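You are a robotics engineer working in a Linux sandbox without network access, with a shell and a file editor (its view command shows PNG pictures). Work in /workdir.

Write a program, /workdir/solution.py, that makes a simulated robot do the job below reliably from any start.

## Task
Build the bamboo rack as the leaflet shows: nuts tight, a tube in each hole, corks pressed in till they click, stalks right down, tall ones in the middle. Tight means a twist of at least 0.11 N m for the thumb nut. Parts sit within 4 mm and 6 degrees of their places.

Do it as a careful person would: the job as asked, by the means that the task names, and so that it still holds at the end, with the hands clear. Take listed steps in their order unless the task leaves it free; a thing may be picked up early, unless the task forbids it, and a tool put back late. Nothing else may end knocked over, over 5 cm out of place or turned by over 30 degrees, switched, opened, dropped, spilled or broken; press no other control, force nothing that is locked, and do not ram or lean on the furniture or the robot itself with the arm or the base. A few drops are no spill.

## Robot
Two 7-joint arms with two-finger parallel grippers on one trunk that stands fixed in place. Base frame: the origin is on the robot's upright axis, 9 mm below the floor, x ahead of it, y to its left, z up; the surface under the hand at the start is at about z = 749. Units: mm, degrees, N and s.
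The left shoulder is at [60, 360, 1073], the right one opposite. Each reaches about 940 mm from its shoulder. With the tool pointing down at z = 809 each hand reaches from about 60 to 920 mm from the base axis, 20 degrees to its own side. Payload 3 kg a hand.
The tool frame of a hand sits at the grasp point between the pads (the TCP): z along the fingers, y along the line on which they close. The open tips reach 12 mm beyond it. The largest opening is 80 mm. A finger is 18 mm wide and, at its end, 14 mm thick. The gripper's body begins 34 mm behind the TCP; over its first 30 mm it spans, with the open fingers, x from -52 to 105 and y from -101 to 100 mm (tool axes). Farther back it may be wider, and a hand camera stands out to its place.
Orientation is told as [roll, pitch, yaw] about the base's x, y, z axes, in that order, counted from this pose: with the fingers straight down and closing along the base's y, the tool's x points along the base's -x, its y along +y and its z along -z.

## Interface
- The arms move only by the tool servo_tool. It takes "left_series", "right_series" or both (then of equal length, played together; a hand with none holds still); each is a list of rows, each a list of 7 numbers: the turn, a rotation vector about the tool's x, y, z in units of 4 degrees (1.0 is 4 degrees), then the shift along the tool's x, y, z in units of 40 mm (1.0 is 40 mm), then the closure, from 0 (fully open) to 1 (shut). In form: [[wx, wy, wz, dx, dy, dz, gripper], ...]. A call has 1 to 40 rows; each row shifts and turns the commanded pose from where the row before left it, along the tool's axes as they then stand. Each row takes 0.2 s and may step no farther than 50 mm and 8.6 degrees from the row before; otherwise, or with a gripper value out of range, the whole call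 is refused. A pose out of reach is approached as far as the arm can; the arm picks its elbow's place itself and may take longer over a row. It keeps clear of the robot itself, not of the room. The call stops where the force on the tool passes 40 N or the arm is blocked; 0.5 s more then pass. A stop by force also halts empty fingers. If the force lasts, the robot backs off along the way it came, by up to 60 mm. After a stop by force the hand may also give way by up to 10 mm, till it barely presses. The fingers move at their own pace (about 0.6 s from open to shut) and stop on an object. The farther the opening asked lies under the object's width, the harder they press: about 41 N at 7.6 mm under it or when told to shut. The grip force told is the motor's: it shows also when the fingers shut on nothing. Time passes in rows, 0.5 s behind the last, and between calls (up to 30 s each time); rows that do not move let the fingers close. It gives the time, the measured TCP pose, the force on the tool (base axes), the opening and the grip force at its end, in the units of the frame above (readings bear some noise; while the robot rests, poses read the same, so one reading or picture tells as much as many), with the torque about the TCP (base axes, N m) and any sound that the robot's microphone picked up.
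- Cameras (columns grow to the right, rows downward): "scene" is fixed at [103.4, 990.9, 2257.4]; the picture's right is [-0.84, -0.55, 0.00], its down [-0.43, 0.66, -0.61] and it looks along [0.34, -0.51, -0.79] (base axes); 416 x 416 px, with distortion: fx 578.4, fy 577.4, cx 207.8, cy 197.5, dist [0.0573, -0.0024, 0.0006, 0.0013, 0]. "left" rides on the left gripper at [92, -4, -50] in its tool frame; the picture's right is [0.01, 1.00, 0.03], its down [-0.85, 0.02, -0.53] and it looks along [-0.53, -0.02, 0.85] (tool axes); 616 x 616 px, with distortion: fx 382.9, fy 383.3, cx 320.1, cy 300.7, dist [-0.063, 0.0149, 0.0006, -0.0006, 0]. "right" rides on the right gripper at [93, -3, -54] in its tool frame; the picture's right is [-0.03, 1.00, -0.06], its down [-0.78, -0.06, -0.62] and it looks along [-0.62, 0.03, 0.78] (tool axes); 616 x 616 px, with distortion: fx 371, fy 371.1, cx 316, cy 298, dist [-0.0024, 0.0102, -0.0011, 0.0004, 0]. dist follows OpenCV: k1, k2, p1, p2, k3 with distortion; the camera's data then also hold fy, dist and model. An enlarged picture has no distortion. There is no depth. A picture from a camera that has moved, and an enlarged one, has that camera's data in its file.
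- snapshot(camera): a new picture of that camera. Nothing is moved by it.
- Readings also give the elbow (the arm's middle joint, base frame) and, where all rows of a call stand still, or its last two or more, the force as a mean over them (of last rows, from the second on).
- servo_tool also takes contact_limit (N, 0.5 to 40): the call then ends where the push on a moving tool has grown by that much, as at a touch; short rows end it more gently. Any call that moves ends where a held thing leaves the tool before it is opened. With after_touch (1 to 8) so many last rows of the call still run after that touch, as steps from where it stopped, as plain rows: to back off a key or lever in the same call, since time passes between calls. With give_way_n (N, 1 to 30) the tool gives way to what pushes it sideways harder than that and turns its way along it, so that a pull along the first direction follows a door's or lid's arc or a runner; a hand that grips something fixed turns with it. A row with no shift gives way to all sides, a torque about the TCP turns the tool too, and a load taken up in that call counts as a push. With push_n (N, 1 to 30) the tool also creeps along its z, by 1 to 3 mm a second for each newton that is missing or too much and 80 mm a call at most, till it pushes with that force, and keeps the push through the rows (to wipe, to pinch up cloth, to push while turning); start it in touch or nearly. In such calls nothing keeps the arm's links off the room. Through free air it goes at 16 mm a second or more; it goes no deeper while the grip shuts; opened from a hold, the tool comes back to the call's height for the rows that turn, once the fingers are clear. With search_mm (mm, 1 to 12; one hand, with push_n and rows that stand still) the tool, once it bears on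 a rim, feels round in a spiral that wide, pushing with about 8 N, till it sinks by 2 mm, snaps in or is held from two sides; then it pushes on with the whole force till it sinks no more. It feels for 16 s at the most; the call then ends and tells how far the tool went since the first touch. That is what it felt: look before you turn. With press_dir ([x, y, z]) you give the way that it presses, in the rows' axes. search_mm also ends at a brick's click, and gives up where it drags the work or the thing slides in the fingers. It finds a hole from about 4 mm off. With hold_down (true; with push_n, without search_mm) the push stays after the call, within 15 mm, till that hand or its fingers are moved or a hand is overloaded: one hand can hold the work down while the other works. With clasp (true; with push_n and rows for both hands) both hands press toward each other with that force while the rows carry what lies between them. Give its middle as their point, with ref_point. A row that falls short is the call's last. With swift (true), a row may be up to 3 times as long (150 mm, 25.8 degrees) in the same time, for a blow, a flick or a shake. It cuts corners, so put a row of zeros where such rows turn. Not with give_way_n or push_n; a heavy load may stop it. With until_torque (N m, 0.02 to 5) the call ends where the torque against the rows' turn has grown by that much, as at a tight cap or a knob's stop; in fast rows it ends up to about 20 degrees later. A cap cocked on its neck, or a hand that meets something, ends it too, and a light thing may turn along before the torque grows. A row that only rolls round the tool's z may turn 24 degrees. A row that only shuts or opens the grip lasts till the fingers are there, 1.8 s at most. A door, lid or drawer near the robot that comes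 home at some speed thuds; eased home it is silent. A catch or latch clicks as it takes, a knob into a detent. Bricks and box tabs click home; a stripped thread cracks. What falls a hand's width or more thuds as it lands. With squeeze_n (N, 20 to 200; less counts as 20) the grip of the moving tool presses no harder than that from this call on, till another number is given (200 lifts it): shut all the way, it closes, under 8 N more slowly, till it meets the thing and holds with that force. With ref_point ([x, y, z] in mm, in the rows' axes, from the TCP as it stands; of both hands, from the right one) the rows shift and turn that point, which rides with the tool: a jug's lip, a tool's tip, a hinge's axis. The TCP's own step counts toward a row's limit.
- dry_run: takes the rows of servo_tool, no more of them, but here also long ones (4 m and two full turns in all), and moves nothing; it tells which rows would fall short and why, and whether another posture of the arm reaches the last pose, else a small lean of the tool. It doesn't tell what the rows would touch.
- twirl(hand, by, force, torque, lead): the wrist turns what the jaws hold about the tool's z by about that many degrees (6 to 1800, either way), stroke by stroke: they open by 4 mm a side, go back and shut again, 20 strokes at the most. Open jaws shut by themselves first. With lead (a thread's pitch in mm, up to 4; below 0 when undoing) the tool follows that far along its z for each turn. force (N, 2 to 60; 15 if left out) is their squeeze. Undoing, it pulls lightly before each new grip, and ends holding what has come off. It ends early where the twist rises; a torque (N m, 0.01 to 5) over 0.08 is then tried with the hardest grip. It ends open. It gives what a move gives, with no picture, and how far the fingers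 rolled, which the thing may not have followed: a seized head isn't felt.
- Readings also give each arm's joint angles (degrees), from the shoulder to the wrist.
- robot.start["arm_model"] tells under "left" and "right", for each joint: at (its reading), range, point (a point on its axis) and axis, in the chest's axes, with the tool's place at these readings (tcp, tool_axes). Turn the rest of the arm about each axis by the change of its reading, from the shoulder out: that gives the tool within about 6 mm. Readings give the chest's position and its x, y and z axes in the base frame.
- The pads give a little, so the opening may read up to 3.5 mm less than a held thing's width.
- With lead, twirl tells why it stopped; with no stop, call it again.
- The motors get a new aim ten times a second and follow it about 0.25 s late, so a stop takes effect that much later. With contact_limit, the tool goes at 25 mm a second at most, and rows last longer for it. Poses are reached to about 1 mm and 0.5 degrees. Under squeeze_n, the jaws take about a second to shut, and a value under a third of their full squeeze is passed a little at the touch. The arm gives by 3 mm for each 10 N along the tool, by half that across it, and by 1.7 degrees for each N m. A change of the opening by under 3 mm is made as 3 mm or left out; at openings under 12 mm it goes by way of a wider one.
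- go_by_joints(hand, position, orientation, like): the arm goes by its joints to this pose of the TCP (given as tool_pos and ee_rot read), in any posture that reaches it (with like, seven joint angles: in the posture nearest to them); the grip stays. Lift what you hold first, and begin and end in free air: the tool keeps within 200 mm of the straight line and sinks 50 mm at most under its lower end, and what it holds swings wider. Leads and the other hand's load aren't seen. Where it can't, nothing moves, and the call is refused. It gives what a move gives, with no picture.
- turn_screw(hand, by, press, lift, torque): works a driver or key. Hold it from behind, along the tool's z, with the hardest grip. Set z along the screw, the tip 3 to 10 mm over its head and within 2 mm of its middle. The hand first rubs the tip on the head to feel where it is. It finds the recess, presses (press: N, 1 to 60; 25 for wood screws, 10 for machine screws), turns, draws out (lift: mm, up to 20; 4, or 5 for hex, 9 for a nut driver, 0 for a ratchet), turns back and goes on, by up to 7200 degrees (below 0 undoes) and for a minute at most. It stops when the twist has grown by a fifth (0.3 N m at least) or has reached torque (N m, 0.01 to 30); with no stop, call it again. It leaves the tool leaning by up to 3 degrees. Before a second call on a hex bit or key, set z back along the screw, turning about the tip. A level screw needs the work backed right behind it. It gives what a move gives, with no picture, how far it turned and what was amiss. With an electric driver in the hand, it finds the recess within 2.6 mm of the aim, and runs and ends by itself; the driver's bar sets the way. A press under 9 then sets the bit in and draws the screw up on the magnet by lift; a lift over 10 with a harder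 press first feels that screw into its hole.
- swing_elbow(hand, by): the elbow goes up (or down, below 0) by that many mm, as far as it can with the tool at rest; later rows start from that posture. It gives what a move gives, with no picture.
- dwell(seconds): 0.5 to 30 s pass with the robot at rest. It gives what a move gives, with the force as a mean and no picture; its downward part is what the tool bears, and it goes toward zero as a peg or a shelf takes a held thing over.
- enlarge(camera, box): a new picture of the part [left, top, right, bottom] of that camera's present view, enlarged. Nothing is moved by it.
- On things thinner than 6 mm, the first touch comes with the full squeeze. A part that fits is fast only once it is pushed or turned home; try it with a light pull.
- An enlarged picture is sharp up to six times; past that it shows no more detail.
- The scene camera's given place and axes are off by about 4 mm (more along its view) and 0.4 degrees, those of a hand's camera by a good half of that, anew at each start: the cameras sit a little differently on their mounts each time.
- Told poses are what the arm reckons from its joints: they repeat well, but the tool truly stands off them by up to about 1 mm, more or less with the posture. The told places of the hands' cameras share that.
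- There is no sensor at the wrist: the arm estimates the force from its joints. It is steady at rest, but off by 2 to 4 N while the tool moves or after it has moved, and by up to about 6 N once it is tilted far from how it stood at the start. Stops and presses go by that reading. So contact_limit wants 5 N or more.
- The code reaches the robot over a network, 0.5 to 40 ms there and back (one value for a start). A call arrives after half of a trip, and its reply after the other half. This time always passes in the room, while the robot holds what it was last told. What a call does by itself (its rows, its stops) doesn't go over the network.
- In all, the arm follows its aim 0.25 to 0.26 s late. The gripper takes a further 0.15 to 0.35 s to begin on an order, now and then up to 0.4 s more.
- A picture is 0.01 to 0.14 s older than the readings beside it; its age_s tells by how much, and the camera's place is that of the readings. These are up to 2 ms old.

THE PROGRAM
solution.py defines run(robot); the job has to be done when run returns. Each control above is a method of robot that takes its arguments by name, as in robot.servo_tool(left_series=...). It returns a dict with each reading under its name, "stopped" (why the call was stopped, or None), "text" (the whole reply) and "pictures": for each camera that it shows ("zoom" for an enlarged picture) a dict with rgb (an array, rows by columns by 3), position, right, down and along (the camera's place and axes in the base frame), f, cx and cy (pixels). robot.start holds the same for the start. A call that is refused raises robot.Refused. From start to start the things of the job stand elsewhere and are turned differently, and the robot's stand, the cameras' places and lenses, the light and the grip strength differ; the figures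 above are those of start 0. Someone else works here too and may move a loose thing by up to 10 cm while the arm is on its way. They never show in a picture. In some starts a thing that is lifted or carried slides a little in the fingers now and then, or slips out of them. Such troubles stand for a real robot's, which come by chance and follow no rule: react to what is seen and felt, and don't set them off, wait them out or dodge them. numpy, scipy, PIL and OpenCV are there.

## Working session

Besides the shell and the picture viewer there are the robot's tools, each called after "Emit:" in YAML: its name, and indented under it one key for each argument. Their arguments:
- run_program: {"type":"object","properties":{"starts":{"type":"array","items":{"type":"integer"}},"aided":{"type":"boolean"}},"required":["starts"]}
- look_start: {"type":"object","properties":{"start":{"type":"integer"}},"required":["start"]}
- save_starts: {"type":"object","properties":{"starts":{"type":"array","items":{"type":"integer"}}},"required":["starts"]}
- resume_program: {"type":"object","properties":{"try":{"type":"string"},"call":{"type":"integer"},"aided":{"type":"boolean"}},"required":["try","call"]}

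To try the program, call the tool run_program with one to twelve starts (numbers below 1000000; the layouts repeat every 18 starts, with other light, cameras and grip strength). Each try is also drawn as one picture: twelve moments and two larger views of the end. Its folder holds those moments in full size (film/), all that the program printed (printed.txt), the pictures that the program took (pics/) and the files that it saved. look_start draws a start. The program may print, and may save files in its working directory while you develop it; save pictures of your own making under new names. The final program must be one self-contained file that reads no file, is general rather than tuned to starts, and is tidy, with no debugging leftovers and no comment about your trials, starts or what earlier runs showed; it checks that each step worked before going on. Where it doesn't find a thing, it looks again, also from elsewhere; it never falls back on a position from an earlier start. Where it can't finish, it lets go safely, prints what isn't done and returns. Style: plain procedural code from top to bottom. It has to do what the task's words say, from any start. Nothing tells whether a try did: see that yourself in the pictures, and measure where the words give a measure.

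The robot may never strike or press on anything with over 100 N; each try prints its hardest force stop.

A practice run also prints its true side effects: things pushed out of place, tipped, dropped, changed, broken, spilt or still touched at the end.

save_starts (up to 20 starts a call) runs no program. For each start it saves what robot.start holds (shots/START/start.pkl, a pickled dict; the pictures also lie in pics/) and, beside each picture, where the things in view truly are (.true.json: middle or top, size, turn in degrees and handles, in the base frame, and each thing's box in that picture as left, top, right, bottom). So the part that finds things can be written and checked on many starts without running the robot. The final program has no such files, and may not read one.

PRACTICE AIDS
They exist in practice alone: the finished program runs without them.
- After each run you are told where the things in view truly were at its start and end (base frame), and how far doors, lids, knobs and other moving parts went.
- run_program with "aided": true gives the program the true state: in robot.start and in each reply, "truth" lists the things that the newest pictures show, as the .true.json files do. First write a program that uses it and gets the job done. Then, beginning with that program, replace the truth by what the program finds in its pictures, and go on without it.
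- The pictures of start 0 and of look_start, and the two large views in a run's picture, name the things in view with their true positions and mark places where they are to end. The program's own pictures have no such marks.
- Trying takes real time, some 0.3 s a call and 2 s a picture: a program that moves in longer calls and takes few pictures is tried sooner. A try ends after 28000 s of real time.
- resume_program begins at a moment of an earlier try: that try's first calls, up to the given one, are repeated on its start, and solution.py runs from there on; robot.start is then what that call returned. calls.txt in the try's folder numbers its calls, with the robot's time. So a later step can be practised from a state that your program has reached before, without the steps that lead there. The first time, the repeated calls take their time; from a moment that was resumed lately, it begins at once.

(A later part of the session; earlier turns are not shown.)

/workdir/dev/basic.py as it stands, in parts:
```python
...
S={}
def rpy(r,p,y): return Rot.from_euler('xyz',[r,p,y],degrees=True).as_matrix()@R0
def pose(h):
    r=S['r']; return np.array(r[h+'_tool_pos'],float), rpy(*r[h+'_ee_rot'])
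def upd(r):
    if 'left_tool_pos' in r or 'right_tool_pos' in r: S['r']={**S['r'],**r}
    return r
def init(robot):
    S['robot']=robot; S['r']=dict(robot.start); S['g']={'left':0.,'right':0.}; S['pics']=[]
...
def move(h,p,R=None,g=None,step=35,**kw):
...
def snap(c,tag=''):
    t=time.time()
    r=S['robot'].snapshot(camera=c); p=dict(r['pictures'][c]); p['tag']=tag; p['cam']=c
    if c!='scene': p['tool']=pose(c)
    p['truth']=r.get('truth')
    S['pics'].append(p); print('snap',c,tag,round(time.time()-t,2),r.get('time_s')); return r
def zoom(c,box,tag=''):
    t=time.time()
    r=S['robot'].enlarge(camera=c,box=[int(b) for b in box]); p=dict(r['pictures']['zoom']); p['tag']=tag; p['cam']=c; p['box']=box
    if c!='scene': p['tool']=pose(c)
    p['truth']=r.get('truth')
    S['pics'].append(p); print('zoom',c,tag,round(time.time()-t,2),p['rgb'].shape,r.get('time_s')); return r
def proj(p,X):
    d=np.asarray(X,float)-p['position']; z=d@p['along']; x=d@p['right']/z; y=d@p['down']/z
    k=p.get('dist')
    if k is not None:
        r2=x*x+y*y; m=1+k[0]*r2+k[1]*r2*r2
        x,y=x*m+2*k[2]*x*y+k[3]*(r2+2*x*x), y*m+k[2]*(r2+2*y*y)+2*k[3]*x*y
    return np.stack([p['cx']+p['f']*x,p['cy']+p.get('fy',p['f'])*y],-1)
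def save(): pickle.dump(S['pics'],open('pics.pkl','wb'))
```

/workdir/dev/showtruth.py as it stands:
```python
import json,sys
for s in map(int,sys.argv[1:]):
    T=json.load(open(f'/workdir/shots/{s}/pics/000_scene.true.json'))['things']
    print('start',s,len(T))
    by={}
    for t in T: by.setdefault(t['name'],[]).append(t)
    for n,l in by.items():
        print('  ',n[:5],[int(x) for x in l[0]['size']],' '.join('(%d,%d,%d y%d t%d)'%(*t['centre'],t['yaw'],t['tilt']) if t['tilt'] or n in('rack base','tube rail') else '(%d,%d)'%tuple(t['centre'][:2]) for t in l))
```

Emit:
run_program:
  starts: [0]
  aided: true

```text
start 0: the program ran to its end; ended at 17 s after 25 calls; force stops 0; side effects: none; picture: runs/004_start0/film.png
truly, at the start (base frame, mm): rack base middle [686.0, 72.0, 795.0], turned -23.0 degrees; brass sleeve middle [567.0, 346.0, 774.0], turned 100.0 degrees; brass sleeve middle [654.0, 416.0, 782.0], turned 37.0 degrees; tube rail middle [719.0, 314.0, 771.0], turned 80.0 degrees; glass tube middle [783.0, 453.0, 806.0], turned 14.0 degrees; glass tube middle [862.0, 408.0, 806.0], turned -32.0 degrees; glass tube middle [846.0, 302.0, 806.0], turned 81.0 degrees; glass tube middle [759.0, 270.0, 806.0], turned 90.0 degrees; short bamboo stalk middle [793.0, -134.0, 764.0], turned -43.0 degrees; tall bamboo stalk middle [653.0, -131.0, 764.0], turned 40.0 degrees; tall bamboo stalk middle [792.0, -384.0, 764.0], turned 69.0 degrees; short bamboo stalk middle [796.0, -275.0, 847.0], turned 99.0 degrees; thumb nut middle [618.0, -114.0, 756.0], turned -15.0 degrees; thumb nut middle [645.0, -285.0, 763.0], turned -169.0 degrees; cork middle [698.0, -149.0, 767.0], turned -20.0 degrees; cork middle [669.0, -249.0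, 767.0], turned 90.0 degrees
truly, at the end (base frame, mm): rack base middle [686.0, 72.0, 795.0], turned -23.0 degrees; brass sleeve middle [567.0, 346.0, 774.0], turned 100.0 degrees; brass sleeve middle [654.0, 416.0, 782.0], turned 37.0 degrees; tube rail middle [719.0, 314.0, 771.0], turned 80.0 degrees; glass tube middle [783.0, 453.0, 806.0], turned 14.0 degrees; glass tube middle [862.0, 408.0, 806.0], turned -32.0 degrees; glass tube middle [846.0, 302.0, 806.0], turned 81.0 degrees; glass tube middle [759.0, 270.0, 806.0], turned 90.0 degrees; short bamboo stalk middle [793.0, -134.0, 764.0], turned -43.0 degrees; tall bamboo stalk middle [653.0, -131.0, 764.0], turned 40.0 degrees; tall bamboo stalk middle [792.0, -384.0, 764.0], turned 69.0 degrees; short bamboo stalk middle [796.0, -275.0, 847.0], turned 99.0 degrees; thumb nut middle [618.0, -114.0, 756.0], turned -15.0 degrees; thumb nut middle [645.0, -285.0, 763.0], turned -169.0 degrees; cork middle [698.0, -149.0, 767.0], turned -20.0 degrees; cork middle [669.0, -249.0, 767.0], turned 90.0 degrees
.0, 0.0], [0.0, 1.0, 0.0], [0.0, 0.0, 1.0]]}
snap left leaflet 1.19 None
taken
dict_keys(['stopped', 'text', 'taken', 'truth', 'pictures'])
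zoom left leaflet 0.62 (616, 616, 3) None
1.67 times; it has an f, cx and cy of its own
{'position': array([ 700. ,  296.6, 1083.5]), 'right': array([-0.0018,  0.9995, -0.0323]), 'down': array([0.6846, 0.0248, 0.7284]), 'along': array([ 0.7288, -0.0208, -0.6843]), 'f': 637.7, 'cx': 325.2, 'cy': 292.0, 'age_s': 0.033}
left to [ 600  330 1000] err [-0.2  0.  -1.1] [ 0.  -0.5  0. ] F [-0.8, -0.3, 1.1] w 79.9 t 3.8 []
right to [ 650 -260  850] err [ 0.6 -0.1  0.5] [-0.   0.1  0.1] F [0.3, 0.9, -0.4] w 79.9 t 5.7 []
snap right parts 0.88 None
zoom right cork 0.62 (616, 616, 3) None
zoom right nut 0.63 (616, 616, 3) None
right to [ 560 -260  800] err [-0.5  0.3 -0.6] [-0.09  0.   -0.25] F [2.4, 1.8, -2.8] w 79.9 t 7.5 []
snap right parts side 1.1 None
zoom right cork 0.75 (616, 616, 3) None
zoom right nut 0.66 (616, 616, 3) None
zoom right holders 0.68 (616, 616, 3) None
right to [ 560 -260 1000] err [-0.7 -0.6  0.4] [ 0.  -0.1  0.3] F [1.2, 0.1, -1.2] w 79.9 t 9.6 []
left to [540 120 900] err [-0.7 -0.4 -0.1] [ 0.   0.1 -0.1] F [-1.1, -1.2, 0.2] w 79.9 t 11.5 []
snap left rod 0.95 None
zoom left rod 0.57 (616, 616, 3) None
zoom left rod 0.57 (616, 616, 3) None
left to [540 340 900] err [ 0.4 -0.2  0.6] [-0.1  -0.2   0.07] F [1.2, -0.2, 0.4] w 79.9 t 14.3 []
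snap left sleeve 0.76 None
zoom left sleeve 0.6 (616, 616, 3) None
zoom left tube 0.64 (616, 616, 3) None
zoom left rail 0.66 (616, 616, 3) None
left hand would fall short: row 1 (row 1: the arm is stretched; short by 417.0 mm and 0.0 degrees; no clear posture reaches the last pose from here)
dict_keys(['stopped', 'text', 'left hand would fall short', 'truth', 'pictures'])
time_s: 16.5
left_tool_pos: [499.6, 399.4, 1100.4]
left_ee_rot: [0.0, -0.3, 0.1]
left_contact_force: [-0.5, -0.6, 2.3]
left_wrist_torque: [0.14, -0.03, -0.07]
left_grip_width: 79.9
left_finger_force: 0.1
left_joint angles: [-7.1, -19.8, 1.8, 135.4, 0.7, 64.2, -5.6]
left_elbow: [31.1, 353.8, 1398.2]
right_tool_pos: [559.4, -260.6, 1000.0]
right_ee_rot: [0.0, -0.1, 0.3]
right_contact_force: [1.3, 0.8, 0.5]
right_wrist_torque: [-0.15, 0.14, 0.03]
right_grip_width: 79.9
right_finger_force: 0.0
right_joint angles: [22.0, -1.6, -10.7, 131.6, -0.5, 49.8, 11.3]
right_elbow: [133.0, -346.9, 1391.1]
chest position: [-0.1, 0.2, 1073.0]
chest axes: [[1.0, 0.0001, 0.0001], [-0.0001, 1.0, 0.0], [-0.0001, 0.0, 1.0]]
```

```bash
cd /workdir; ls runs/004_start0 runs/004_start0/pics | head -40; head -c 600 runs/004_start0/calls.txt; head -3 runs/004_start0/printed.txt; df -h . | tail -1; cat > dev/mont.py <<'E'
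import pickle,sys,cv2,numpy as np
def mont(ims,out,cols=3,size=616,tags=None):
    c=[]
    for i,im in enumerate(ims):
        im=cv2.resize(np.ascontiguousarray(im),(size,size),interpolation=cv2.INTER_AREA).copy()
        if tags: cv2.putText(im,str(tags[i]),(5,18),0,.55,(255,0,0),2)
        c.append(im)
    while len(c)%cols: c.append(np.zeros_like(c[0]))
    cv2.imwrite(out,np.vstack([np.hstack(c[i:i+cols]) for i in range(0,len(c),cols)])[...,::-1])
if __name__=='__main__':
    P=pickle.load(open(sys.argv[1]+'/pics.pkl','rb'))
    cols,size=int(sys.argv[2]),int(sys.argv[3])
    idx=[int(a) for a in sys.argv[4:]] or range(len(P))
    mont([P[i]['rgb'][::-1,::-1] for i in idx],'view/m.png',cols,size,[f"{i} {P[i].get('tag','')}" for i in idx])
E
python3 dev/mont.py runs/004_start0 4 480 3 4 6 7 8 9 10 11 12 13 14 15; cp view/m.png view/m1.png;  python3 dev/mont.py runs/004_start0 2 700 0 1
```

```text
runs/004_start0:
calls.txt
film
film.png
pics
pics.pkl
printed.txt
solution.py

runs/004_start0/pics:
000_left.json
000_left.png
000_right.json
000_right.png
000_scene.json
000_scene.png
002_left.json
002_left.png
003_zoom.json
003_zoom.png
007_right.json
007_right.png
008_zoom.json
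008_zoom.png
009_zoom.json
009_zoom.png
011_right.json
011_right.png
012_zoom.json
012_zoom.png
013_zoom.json
013_zoom.png
014_zoom.json
014_zoom.png
018_left.json
018_left.png
019_zoom.json
019_zoom.png
020_zoom.json
020_zoom.png
1 1.8 s servo_tool
2 1.8 s snapshot
3 1.8 s enlarge
4 3.8 s servo_tool
5 5.7 s servo_tool
6 5.7 s snapshot
7 5.8 s enlarge
8 5.8 s enlarge
9 7.5 s servo_tool
10 7.5 s snapshot
11 7.6 s enlarge
12 7.6 s enlarge
13 7.7 s enlarge
14 9.6 s servo_tool
15 11.5 s servo_tool
16 11.5 s snapshot
17 11.6 s enlarge
18 11.6 s enlarge
19 14.3 s servo_tool
20 14.3 s snapshot
21 14.4 s enlarge
22 14.4 s enlarge
23 14.5 s enlarge
24 14.5 s dry_run
25 16.5 s go_by_joints
left to [ 800  300 1060] err [ 0.  -0.2 -0.1] [0.1  0.2  0.03] F [0.5, -1.6, -1.0] w 79.9 t 1.8 []
time_s: 1.8
left_tool_pos: [800.0, 299.8, 1059.9]
/dev/vda        252G  1.6G   80G   2% /
```

View /workdir/view/m.png

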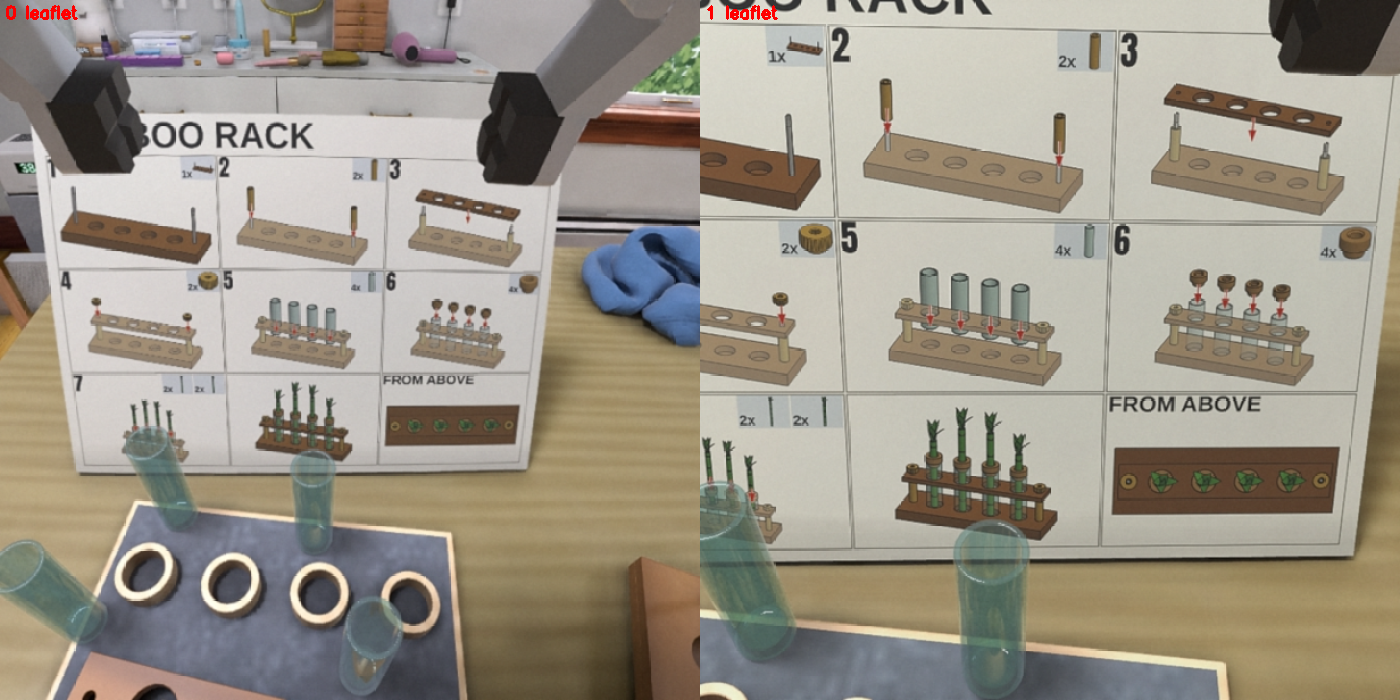

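View /workdir/view/m1.png

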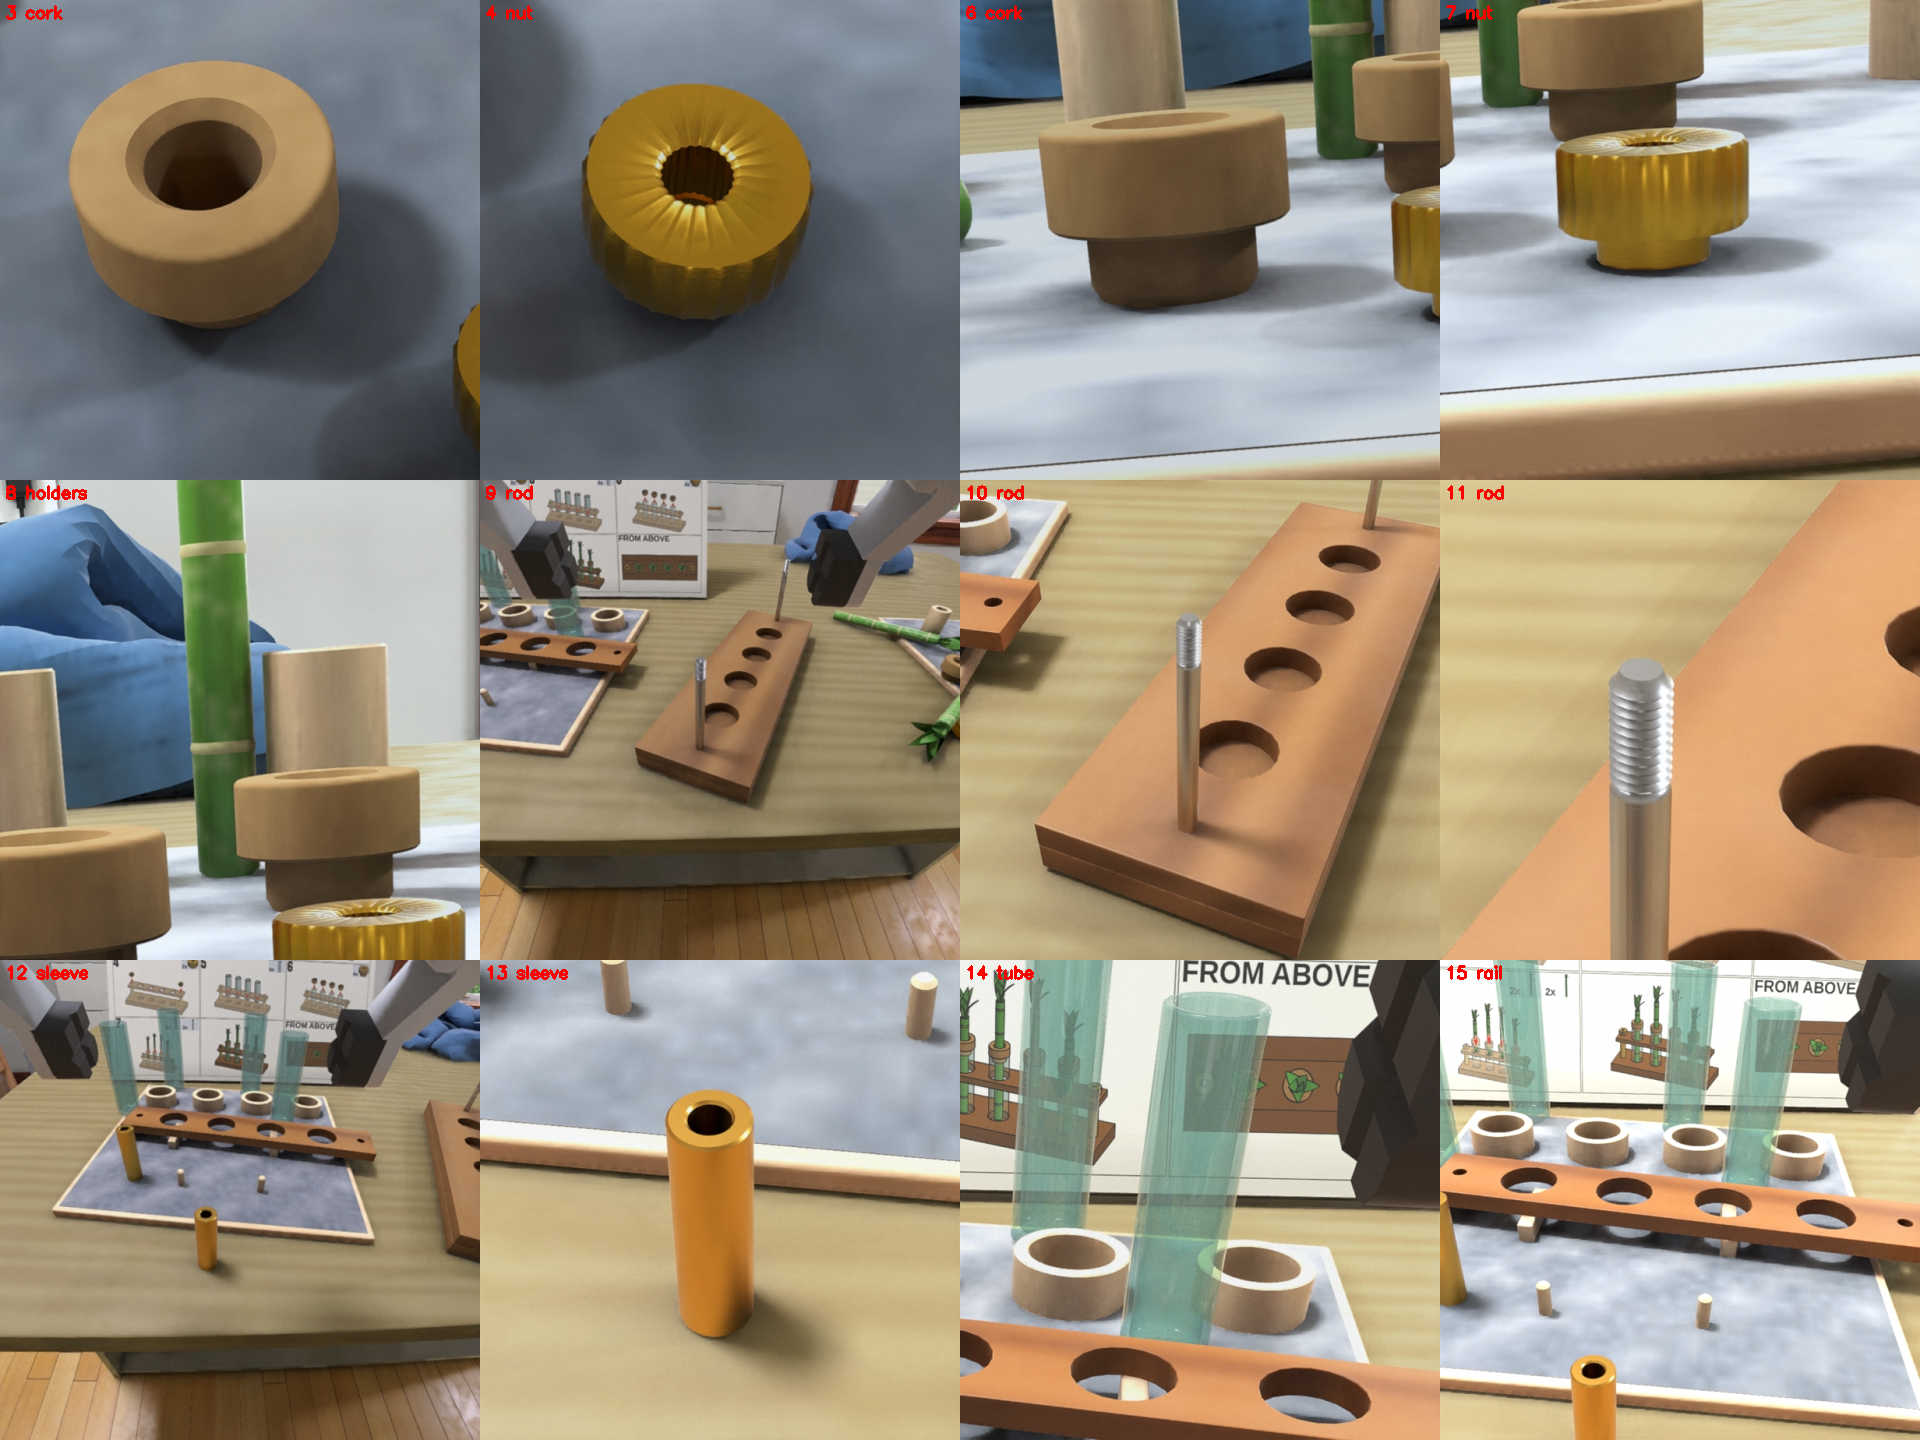

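View /workdir/runs/004_start0/film.png

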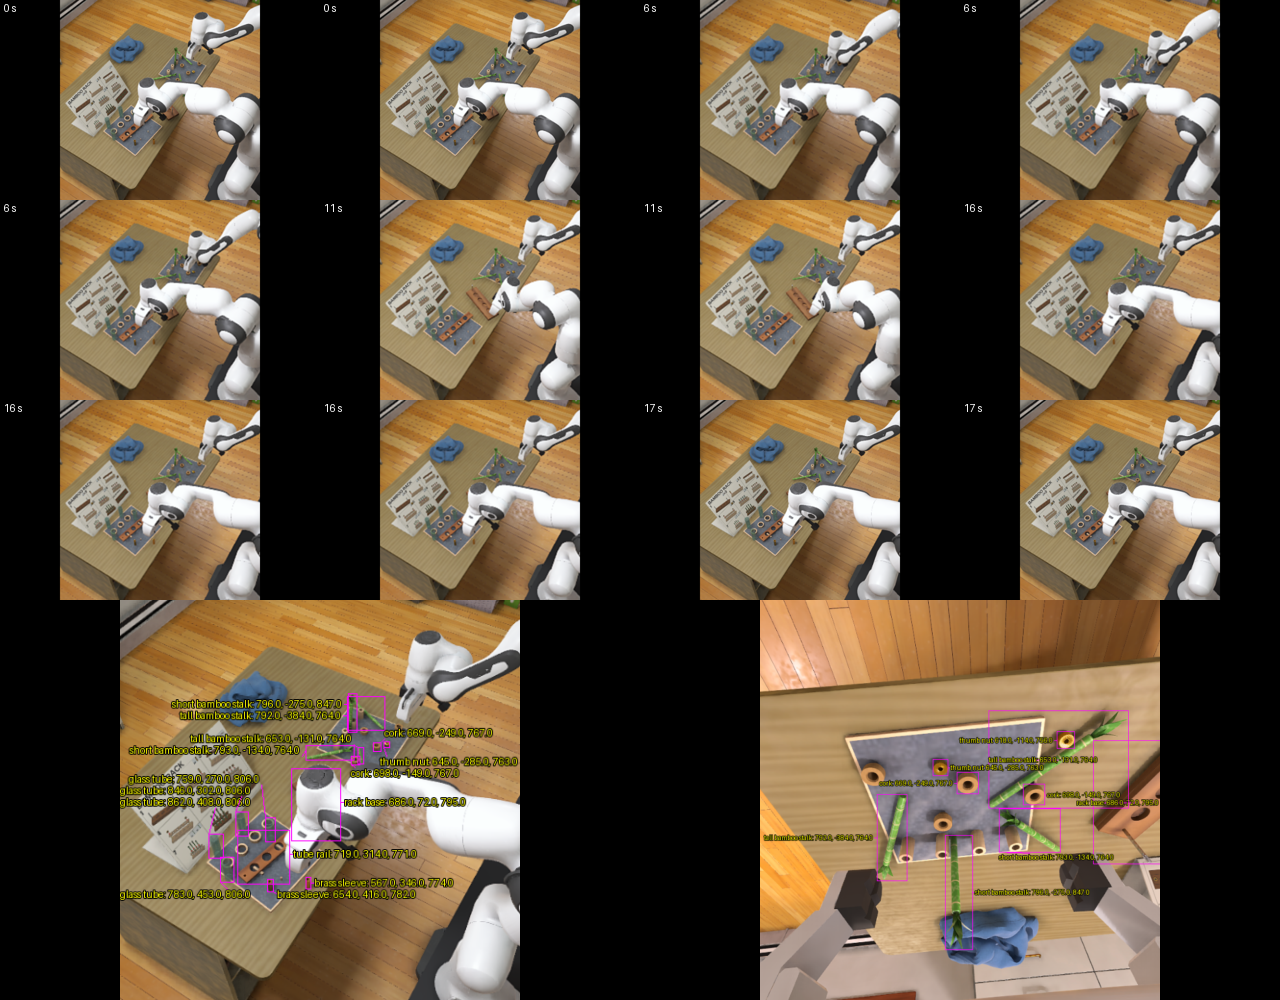

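```bash
cd /workdir
cat dev/basic.py > solution.py; cat >> solution.py <<'E'
def zat(c,X,half,tag):
    p=[q for q in S['pics'] if q['cam']==c and 'box' not in q][-1]
    u=proj(p,X); u=np.clip(u,half,616-half); return zoom(c,[u[0]-half,u[1]-half,u[0]+half,u[1]+half],tag)
def grip(h,w,**kw):
    S['g'][h]=1-w/80
    r=upd(S['robot'].servo_tool(**{h+'_series':[[0,0,0,0,0,0,S['g'][h]]]*2},**kw)); print('grip',w,r[h+'_grip_width'],r[h+'_finger_force'],r[h+'_contact_force'],r['time_s']); return r
def run(robot):
    init(robot)
    move('left',[560,100,1150],rpy(0,0,0))
    move('right',[560,-200,1150],rpy(0,-50,90))
    for yaw,w in((0,80),(90,80),(90,0),(-90,30)):
        move('left',[560,100,1150],rpy(0,0,yaw/2)); move('left',[560,100,1100],rpy(0,0,yaw)); grip('left',w)
        snap('right',f'yaw{yaw}'); S['pics'][-1]['other']=pose('left')
        zat('right',[560,100,1115],70,'tips'); S['pics'][-1]['other']=pose('left')
    move('right',[500,-300,1100],rpy(0,0,0))
    move('left',[600,100,1000],rpy(0,0,-23))
    for w in (80,30,0):
        grip('left',w); snap('left',f'w{w}'); zat('left',pose('left')[0],60+w*1.9,f'w{w}')
    u=np.array([np.cos(np.radians(-23)),np.sin(np.radians(-23)),0]); v=np.array([-u[1],u[0],0])
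    c=np.array([686,72,749.])
    rod=c-113*u
    grip('left',40)
    move('left',rod+[0,0,130]); snap('left','rod')
    move('left',rod+[0,0,70],contact_limit=8)
    grip('left',0); snap('left','held'); zat('left',pose('left')[0],80,'held')
    r=move('left',rod+[-10,80,70],step=10); print(r['text'])
    grip('left',40); move('left',rod+[-10,80,250]); r=snap('left','after'); print(r['truth'])
    save()
E
```

```text
(no output)
```

Emit:
run_program:
  starts: [0]
  aided: true

```text
start 0: the program ran to its end; ended at 52 s after 44 calls; force stops 0; side effects: none; picture: runs/005_start0/film.png
truly, at the start (base frame, mm): rack base middle [686.0, 72.0, 795.0], turned -23.0 degrees; brass sleeve middle [567.0, 346.0, 774.0], turned 100.0 degrees; brass sleeve middle [654.0, 416.0, 782.0], turned 37.0 degrees; tube rail middle [719.0, 314.0, 771.0], turned 80.0 degrees; glass tube middle [783.0, 453.0, 806.0], turned 14.0 degrees; glass tube middle [862.0, 408.0, 806.0], turned -32.0 degrees; glass tube middle [846.0, 302.0, 806.0], turned 81.0 degrees; glass tube middle [759.0, 270.0, 806.0], turned 90.0 degrees; short bamboo stalk middle [793.0, -134.0, 764.0], turned -43.0 degrees; tall bamboo stalk middle [653.0, -131.0, 764.0], turned 40.0 degrees; tall bamboo stalk middle [792.0, -384.0, 764.0], turned 69.0 degrees; short bamboo stalk middle [796.0, -275.0, 847.0], turned 99.0 degrees; thumb nut middle [618.0, -114.0, 756.0], turned -15.0 degrees; thumb nut middle [645.0, -285.0, 763.0], turned -169.0 degrees; cork middle [698.0, -149.0, 767.0], turned -20.0 degrees; cork middle [669.0, -249.0, 767.0], turned 90.0 degrees
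truly, at the end (base frame, mm): rack base middle [665.0, 131.0, 795.0], turned -34.0 degrees; brass sleeve middle [567.0, 346.0, 774.0], turned 100.0 degrees; brass sleeve middle [665.0, 428.0, 782.0], turned 34.0 degrees; tube rail middle [725.0, 324.0, 771.0], turned 77.0 degrees; glass tube middle [796.0, 459.0, 806.0], turned 11.0 degrees; glass tube middle [873.0, 411.0, 806.0], turned -35.0 degrees; glass tube middle [851.0, 305.0, 806.0], turned 79.0 degrees; glass tube middle [763.0, 278.0, 806.0], turned 87.0 degrees; short bamboo stalk middle [793.0, -134.0, 764.0], turned -43.0 degrees; tall bamboo stalk middle [653.0, -131.0, 764.0], turned 40.0 degrees; tall bamboo stalk middle [792.0, -384.0, 764.0], turned 69.0 degrees; short bamboo stalk middle [796.0, -275.0, 847.0], turned 99.0 degrees; thumb nut middle [618.0, -114.0, 756.0], turned -15.0 degrees; thumb nut middle [645.0, -285.0, 763.0], turned -169.0 degrees; cork middle [698.0, -149.0, 767.0], turned -20.0 degrees; cork middle [669.0, -249.0, 767.0], turned 90.0 degrees
 axes: [[1.0, 0.0, 0.0], [0.0, 1.0, 0.0], [0.0, 0.0, 1.0]]
grip 40 39.7 0.0 [0.0, -0.7, 0.4] 50.6
left to [572.  196.2 999. ] err [-1.18  0.45  0.4 ] [-0.08 -0.18  0.  ] F [-1.1, -0.5, 0.1] w 39.7 t 52.3 []
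snap left after 0.77 None
[{'name': 'rack base', 'centre': [665.0, 131.0, 795.0], 'size': [267.0, 84.0, 92.0], 'yaw': -34.0, 'tilt': 0, 'foot_top_z': [749.0, 841.0]}, {'name': 'brass sleeve', 'centre': [567.0, 346.0, 774.0], 'size': [14.0, 14.0, 49.0], 'yaw': 100.0, 'tilt': 0, 'foot_top_z': [749.0, 799.0]}, {'name': 'brass sleeve', 'centre': [665.0, 428.0, 782.0], 'size': [14.0, 14.0, 49.0], 'yaw': 34.0, 'tilt': 0, 'foot_top_z': [757.0, 806.0]}, {'name': 'tube rail', 'centre': [725.0, 324.0, 771.0], 'size': [255.0, 43.0, 9.0], 'yaw': 77.0, 'tilt': 0, 'foot_top_z': [767.0, 776.0]}, {'name': 'glass tube', 'centre': [796.0, 459.0, 806.0], 'size': [28.0, 28.0, 99.0], 'yaw': 11.0, 'tilt': 0, 'foot_top_z': [757.0, 856.0]}, {'name': 'glass tube', 'centre': [873.0, 411.0, 806.0], 'size': [28.0, 28.0, 99.0], 'yaw': -35.0, 'tilt': 0, 'foot_top_z': [757.0, 856.0]}, {'name': 'glass tube', 'centre': [851.0, 305.0, 806.0], 'size': [28.0, 28.0, 99.0], 'yaw': 79.0, 'tilt': 0, 'foot_top_z': [757.0, 856.0]}, {'name': 'glass tube', 'centre': [763.0, 278.0, 806.0], 'size': [28.0, 28.0, 99.0], 'yaw': 87.0, 'tilt': 0, 'foot_top_z': [757.0, 856.0]}, {'name': 'short bamboo stalk', 'centre': [793.0, -134.0, 764.0], 'size': [34.0, 34.0, 180.0], 'yaw': -43.0, 'tilt': 84, 'foot_top_z': [733.0, 796.0]}, {'name': 'tall bamboo stalk', 'centre': [653.0, -131.0, 764.0], 'size': [34.0, 34.0, 213.0], 'yaw': 40.0, 'tilt': 89, 'foot_top_z': [741.0, 786.0]}, {'name': 'tall bamboo stalk', 'centre': [792.0, -384.0, 764.0], 'size': [34.0, 34.0, 213.0], 'yaw': 69.0, 'tilt': 90, 'foot_top_z': [741.0, 787.0]}, {'name': 'short bamboo stalk', 'centre': [796.0, -275.0, 847.0], 'size': [34.0, 34.0, 180.0], 'yaw': 99.0, 'tilt': 0, 'foot_top_z': [757.0, 937.0]}, {'name': 'thumb nut', 'centre': [618.0, -114.0, 756.0], 'size':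 [21.0, 21.0, 13.0], 'yaw': -15.0, 'tilt': 0, 'foot_top_z': [749.0, 762.0]}, {'name': 'thumb nut', 'centre': [645.0, -285.0, 763.0], 'size': [21.0, 21.0, 13.0], 'yaw': -169.0, 'tilt': 0, 'foot_top_z': [757.0, 770.0]}, {'name': 'cork', 'centre': [698.0, -149.0, 767.0], 'size': [30.0, 30.0, 21.0], 'yaw': -20.0, 'tilt': 0, 'foot_top_z': [757.0, 778.0]}, {'name': 'cork', 'centre': [669.0, -249.0, 767.0], 'size': [30.0, 30.0, 21.0], 'yaw': 90.0, 'tilt': 0, 'foot_top_z': [757.0, 778.0]}]
```

```bash
cd /workdir; grep -E "^(left to|right to|grip|STOP|sound)" runs/005_start0/printed.txt | cut -c1-150| tail -14; python3 dev/mont.py runs/005_start0 4 480 0 1 2 3 5 6 7 9 11 13 15 16
```

```text
left to [ 560  100 1100] err [-0.3  1.   0.1] [ 0.2  0.  -0. ] F [0.7, 0.0, 0.0] w 0.0 t 25.9 []
grip 30 30.0 0.0 [0.5, 0.0, 0.2] 27.2
right to [ 500 -300 1100] err [ 0.4  0.  -0.3] [-0.1 -0.2 -0.1] F [1.4, 1.0, -0.4] w 79.9 t 30.9 []
left to [ 600  100 1000] err [-0.4 -0.3  0.4] [-0.07  0.35  0.1 ] F [-1.0, 0.2, 1.8] w 30.0 t 33.5 []
grip 80 79.9 0.0 [-1.1, 0.4, 2.4] 35.0
grip 30 30.2 0.1 [-1.0, 0.4, 2.3] 36.6
grip 0 0.0 29.0 [-1.1, 0.3, 2.4] 38.0
grip 40 40.0 0.0 [-1.1, 0.4, 2.4] 39.4
left to [582.  116.2 879. ] err [0.32 0.15 0.5 ] [-0.04 -0.09  0.  ] F [0.5, -1.6, 2.3] w 40.0 t 40.8 []
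left to [582.  116.2 819. ] err [ 0.22  0.55 -0.8 ] [ 0.13  0.05 -0.  ] F [0.7, -1.3, 0.7] w 40.0 t 43.8 []
grip 0 5.9 40.9 [0.2, -1.7, 0.6] 45.3
left to [572.  196.2 819. ] err [-0.18 -0.05  0.2 ] [ 0.13  0.05 -0.1 ] F [-1.3, -1.0, 0.6] w 5.7 t 48.5 []
grip 40 39.7 0.0 [0.0, -0.7, 0.4] 50.6
left to [572.  196.2 999. ] err [-1.18  0.45  0.4 ] [-0.08 -0.18  0.  ] F [-1.1, -0.5, 0.1] w 39.7 t 52.3 []
```

View /workdir/view/m.png

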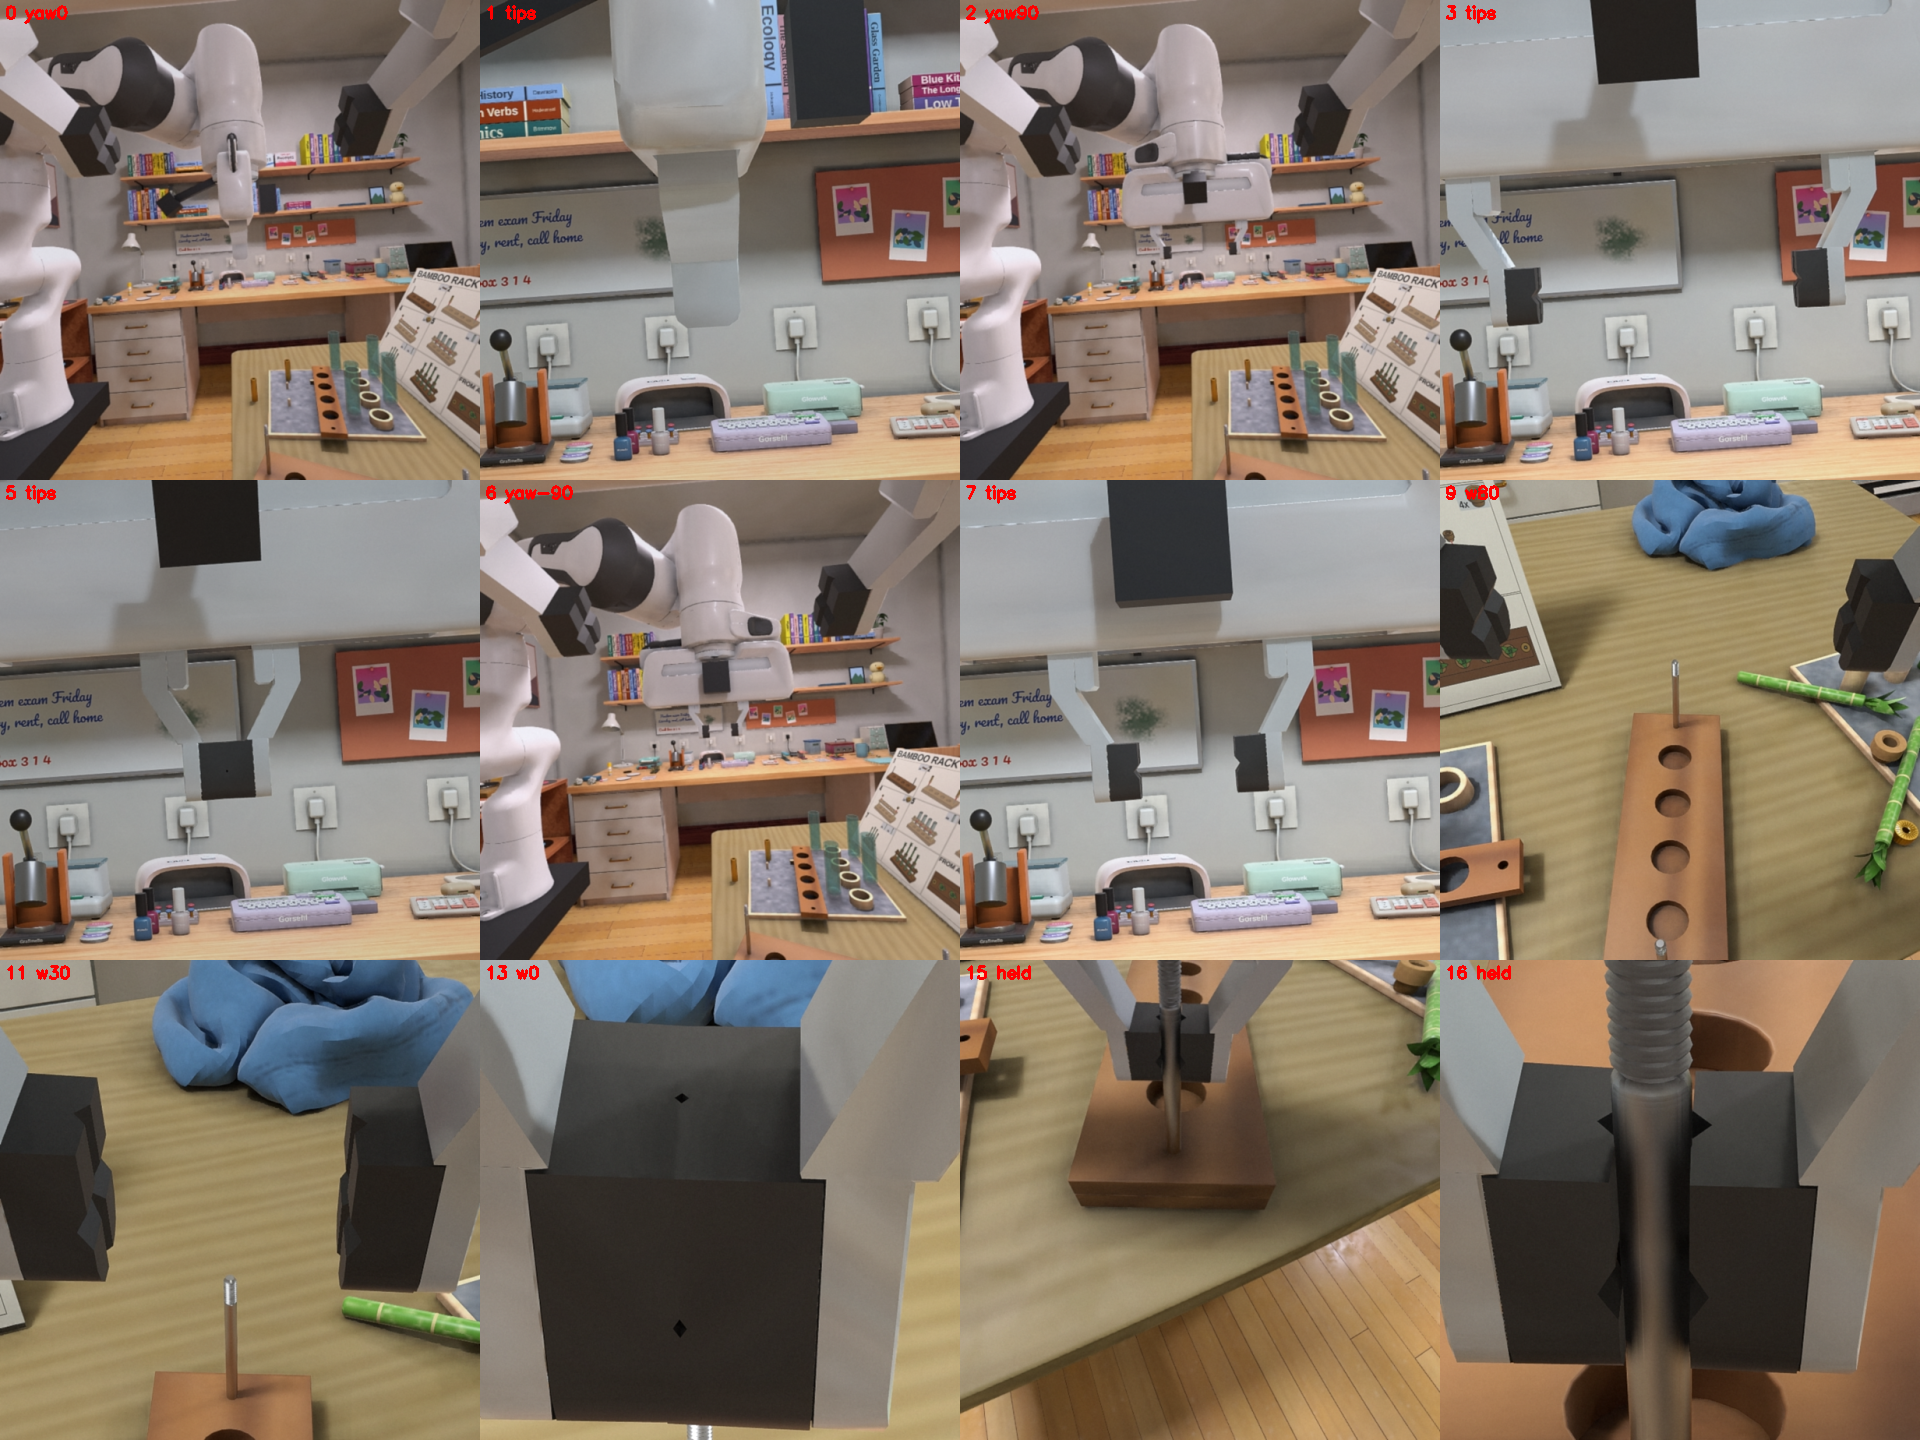

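```bash
cd /workdir; cat > dev/handrect.py <<'E'
import sys; sys.path.insert(0,'dev')
from basic import *
P=pickle.load(open('runs/005_start0/pics.pkl','rb'))
def rect(p,ax,a0,a1,z0,z1,k,step,off=0):
    t,R=p['other']
    A,Z=np.meshgrid(np.arange(a0,a1,1/k),np.arange(z0,z1,1/k))
    n=R[:,1-ax]*np.sign(R[:,1-ax]@(p['position']-t))
    X=t+A[...,None]*R[:,ax]+Z[...,None]*R[:,2]+off*n
    u=proj(p,X).astype(np.float32)
    im=cv2.remap(p['rgb'],u[...,0],u[...,1],cv2.INTER_CUBIC)
    o=im.copy()
    for a in range(a0,a1,step):
        cv2.line(o,(int((a-a0)*k),0),(int((a-a0)*k),9999),(0,255,0),1)
    for z in range(z0,z1,step):
        cv2.line(o,(0,int((z-z0)*k)),(9999,int((z-z0)*k)),(0,255,0),1)
    im=cv2.addWeighted(im,.7,o,.3,0)
    for a in range(a0,a1,step*2): cv2.putText(im,str(a),(int((a-a0)*k),12),0,.4,(255,255,0),1)
    for z in range(z0,z1,step*2): cv2.putText(im,str(z),(0,int((z-z0)*k)),0,.4,(255,255,0),1)
    return im
a=np.hstack([rect(P[0],0,-120,240,-360,40,2,20),rect(P[2],1,-120,160,-360,40,2,20),rect(P[5],1,-30,30,-60,20,10,5,9)])
cv2.imwrite('view/m.png',a[...,::-1])
E
python3 dev/handrect.py
python3 - <<'E'
import sys; sys.path.insert(0,'/workdir/dev')
from basic import *
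A=[]
for s in list(range(37)):
    d=pickle.load(open(f'/workdir/shots/{s}/start.pkl','rb'))
    for h in('left','right'):
        p=d['pictures'][h]; R=rpy(*d[h+'_ee_rot']); t=np.array(d[h+'_tool_pos'])
        al=R.T@p['along']
        A.append([*R.T@(p['position']-t),np.degrees(np.arctan2(-al[0],al[2])),np.degrees(al[1]),p['f'],p['dist'][0],*proj(p,t),*d[h+'_ee_rot'],*t])
A=np.array(A); np.set_printoptions(precision=2,suppress=True,linewidth=150); print(A.min(0));print(A.max(0));print(A.mean(0))
E
```

```text
[  81.12   -5.3   -54.4    29.19   -4.    358.8    -0.08  241.54  439.68   -0.1    -0.1    -0.2   267.6  -365.7   975.6 ]
[  93.8     6.9   -47.16   38.98    3.85  479.2    -0.    365.26  571.82    0.1     0.2     0.1   660.9   724.7  1136.6 ]
[  87.45    0.93  -50.94   34.29    0.07  412.19   -0.04  304.42  505.08    0.     -0.      0.01  540.66   18.46 1055.97]
```

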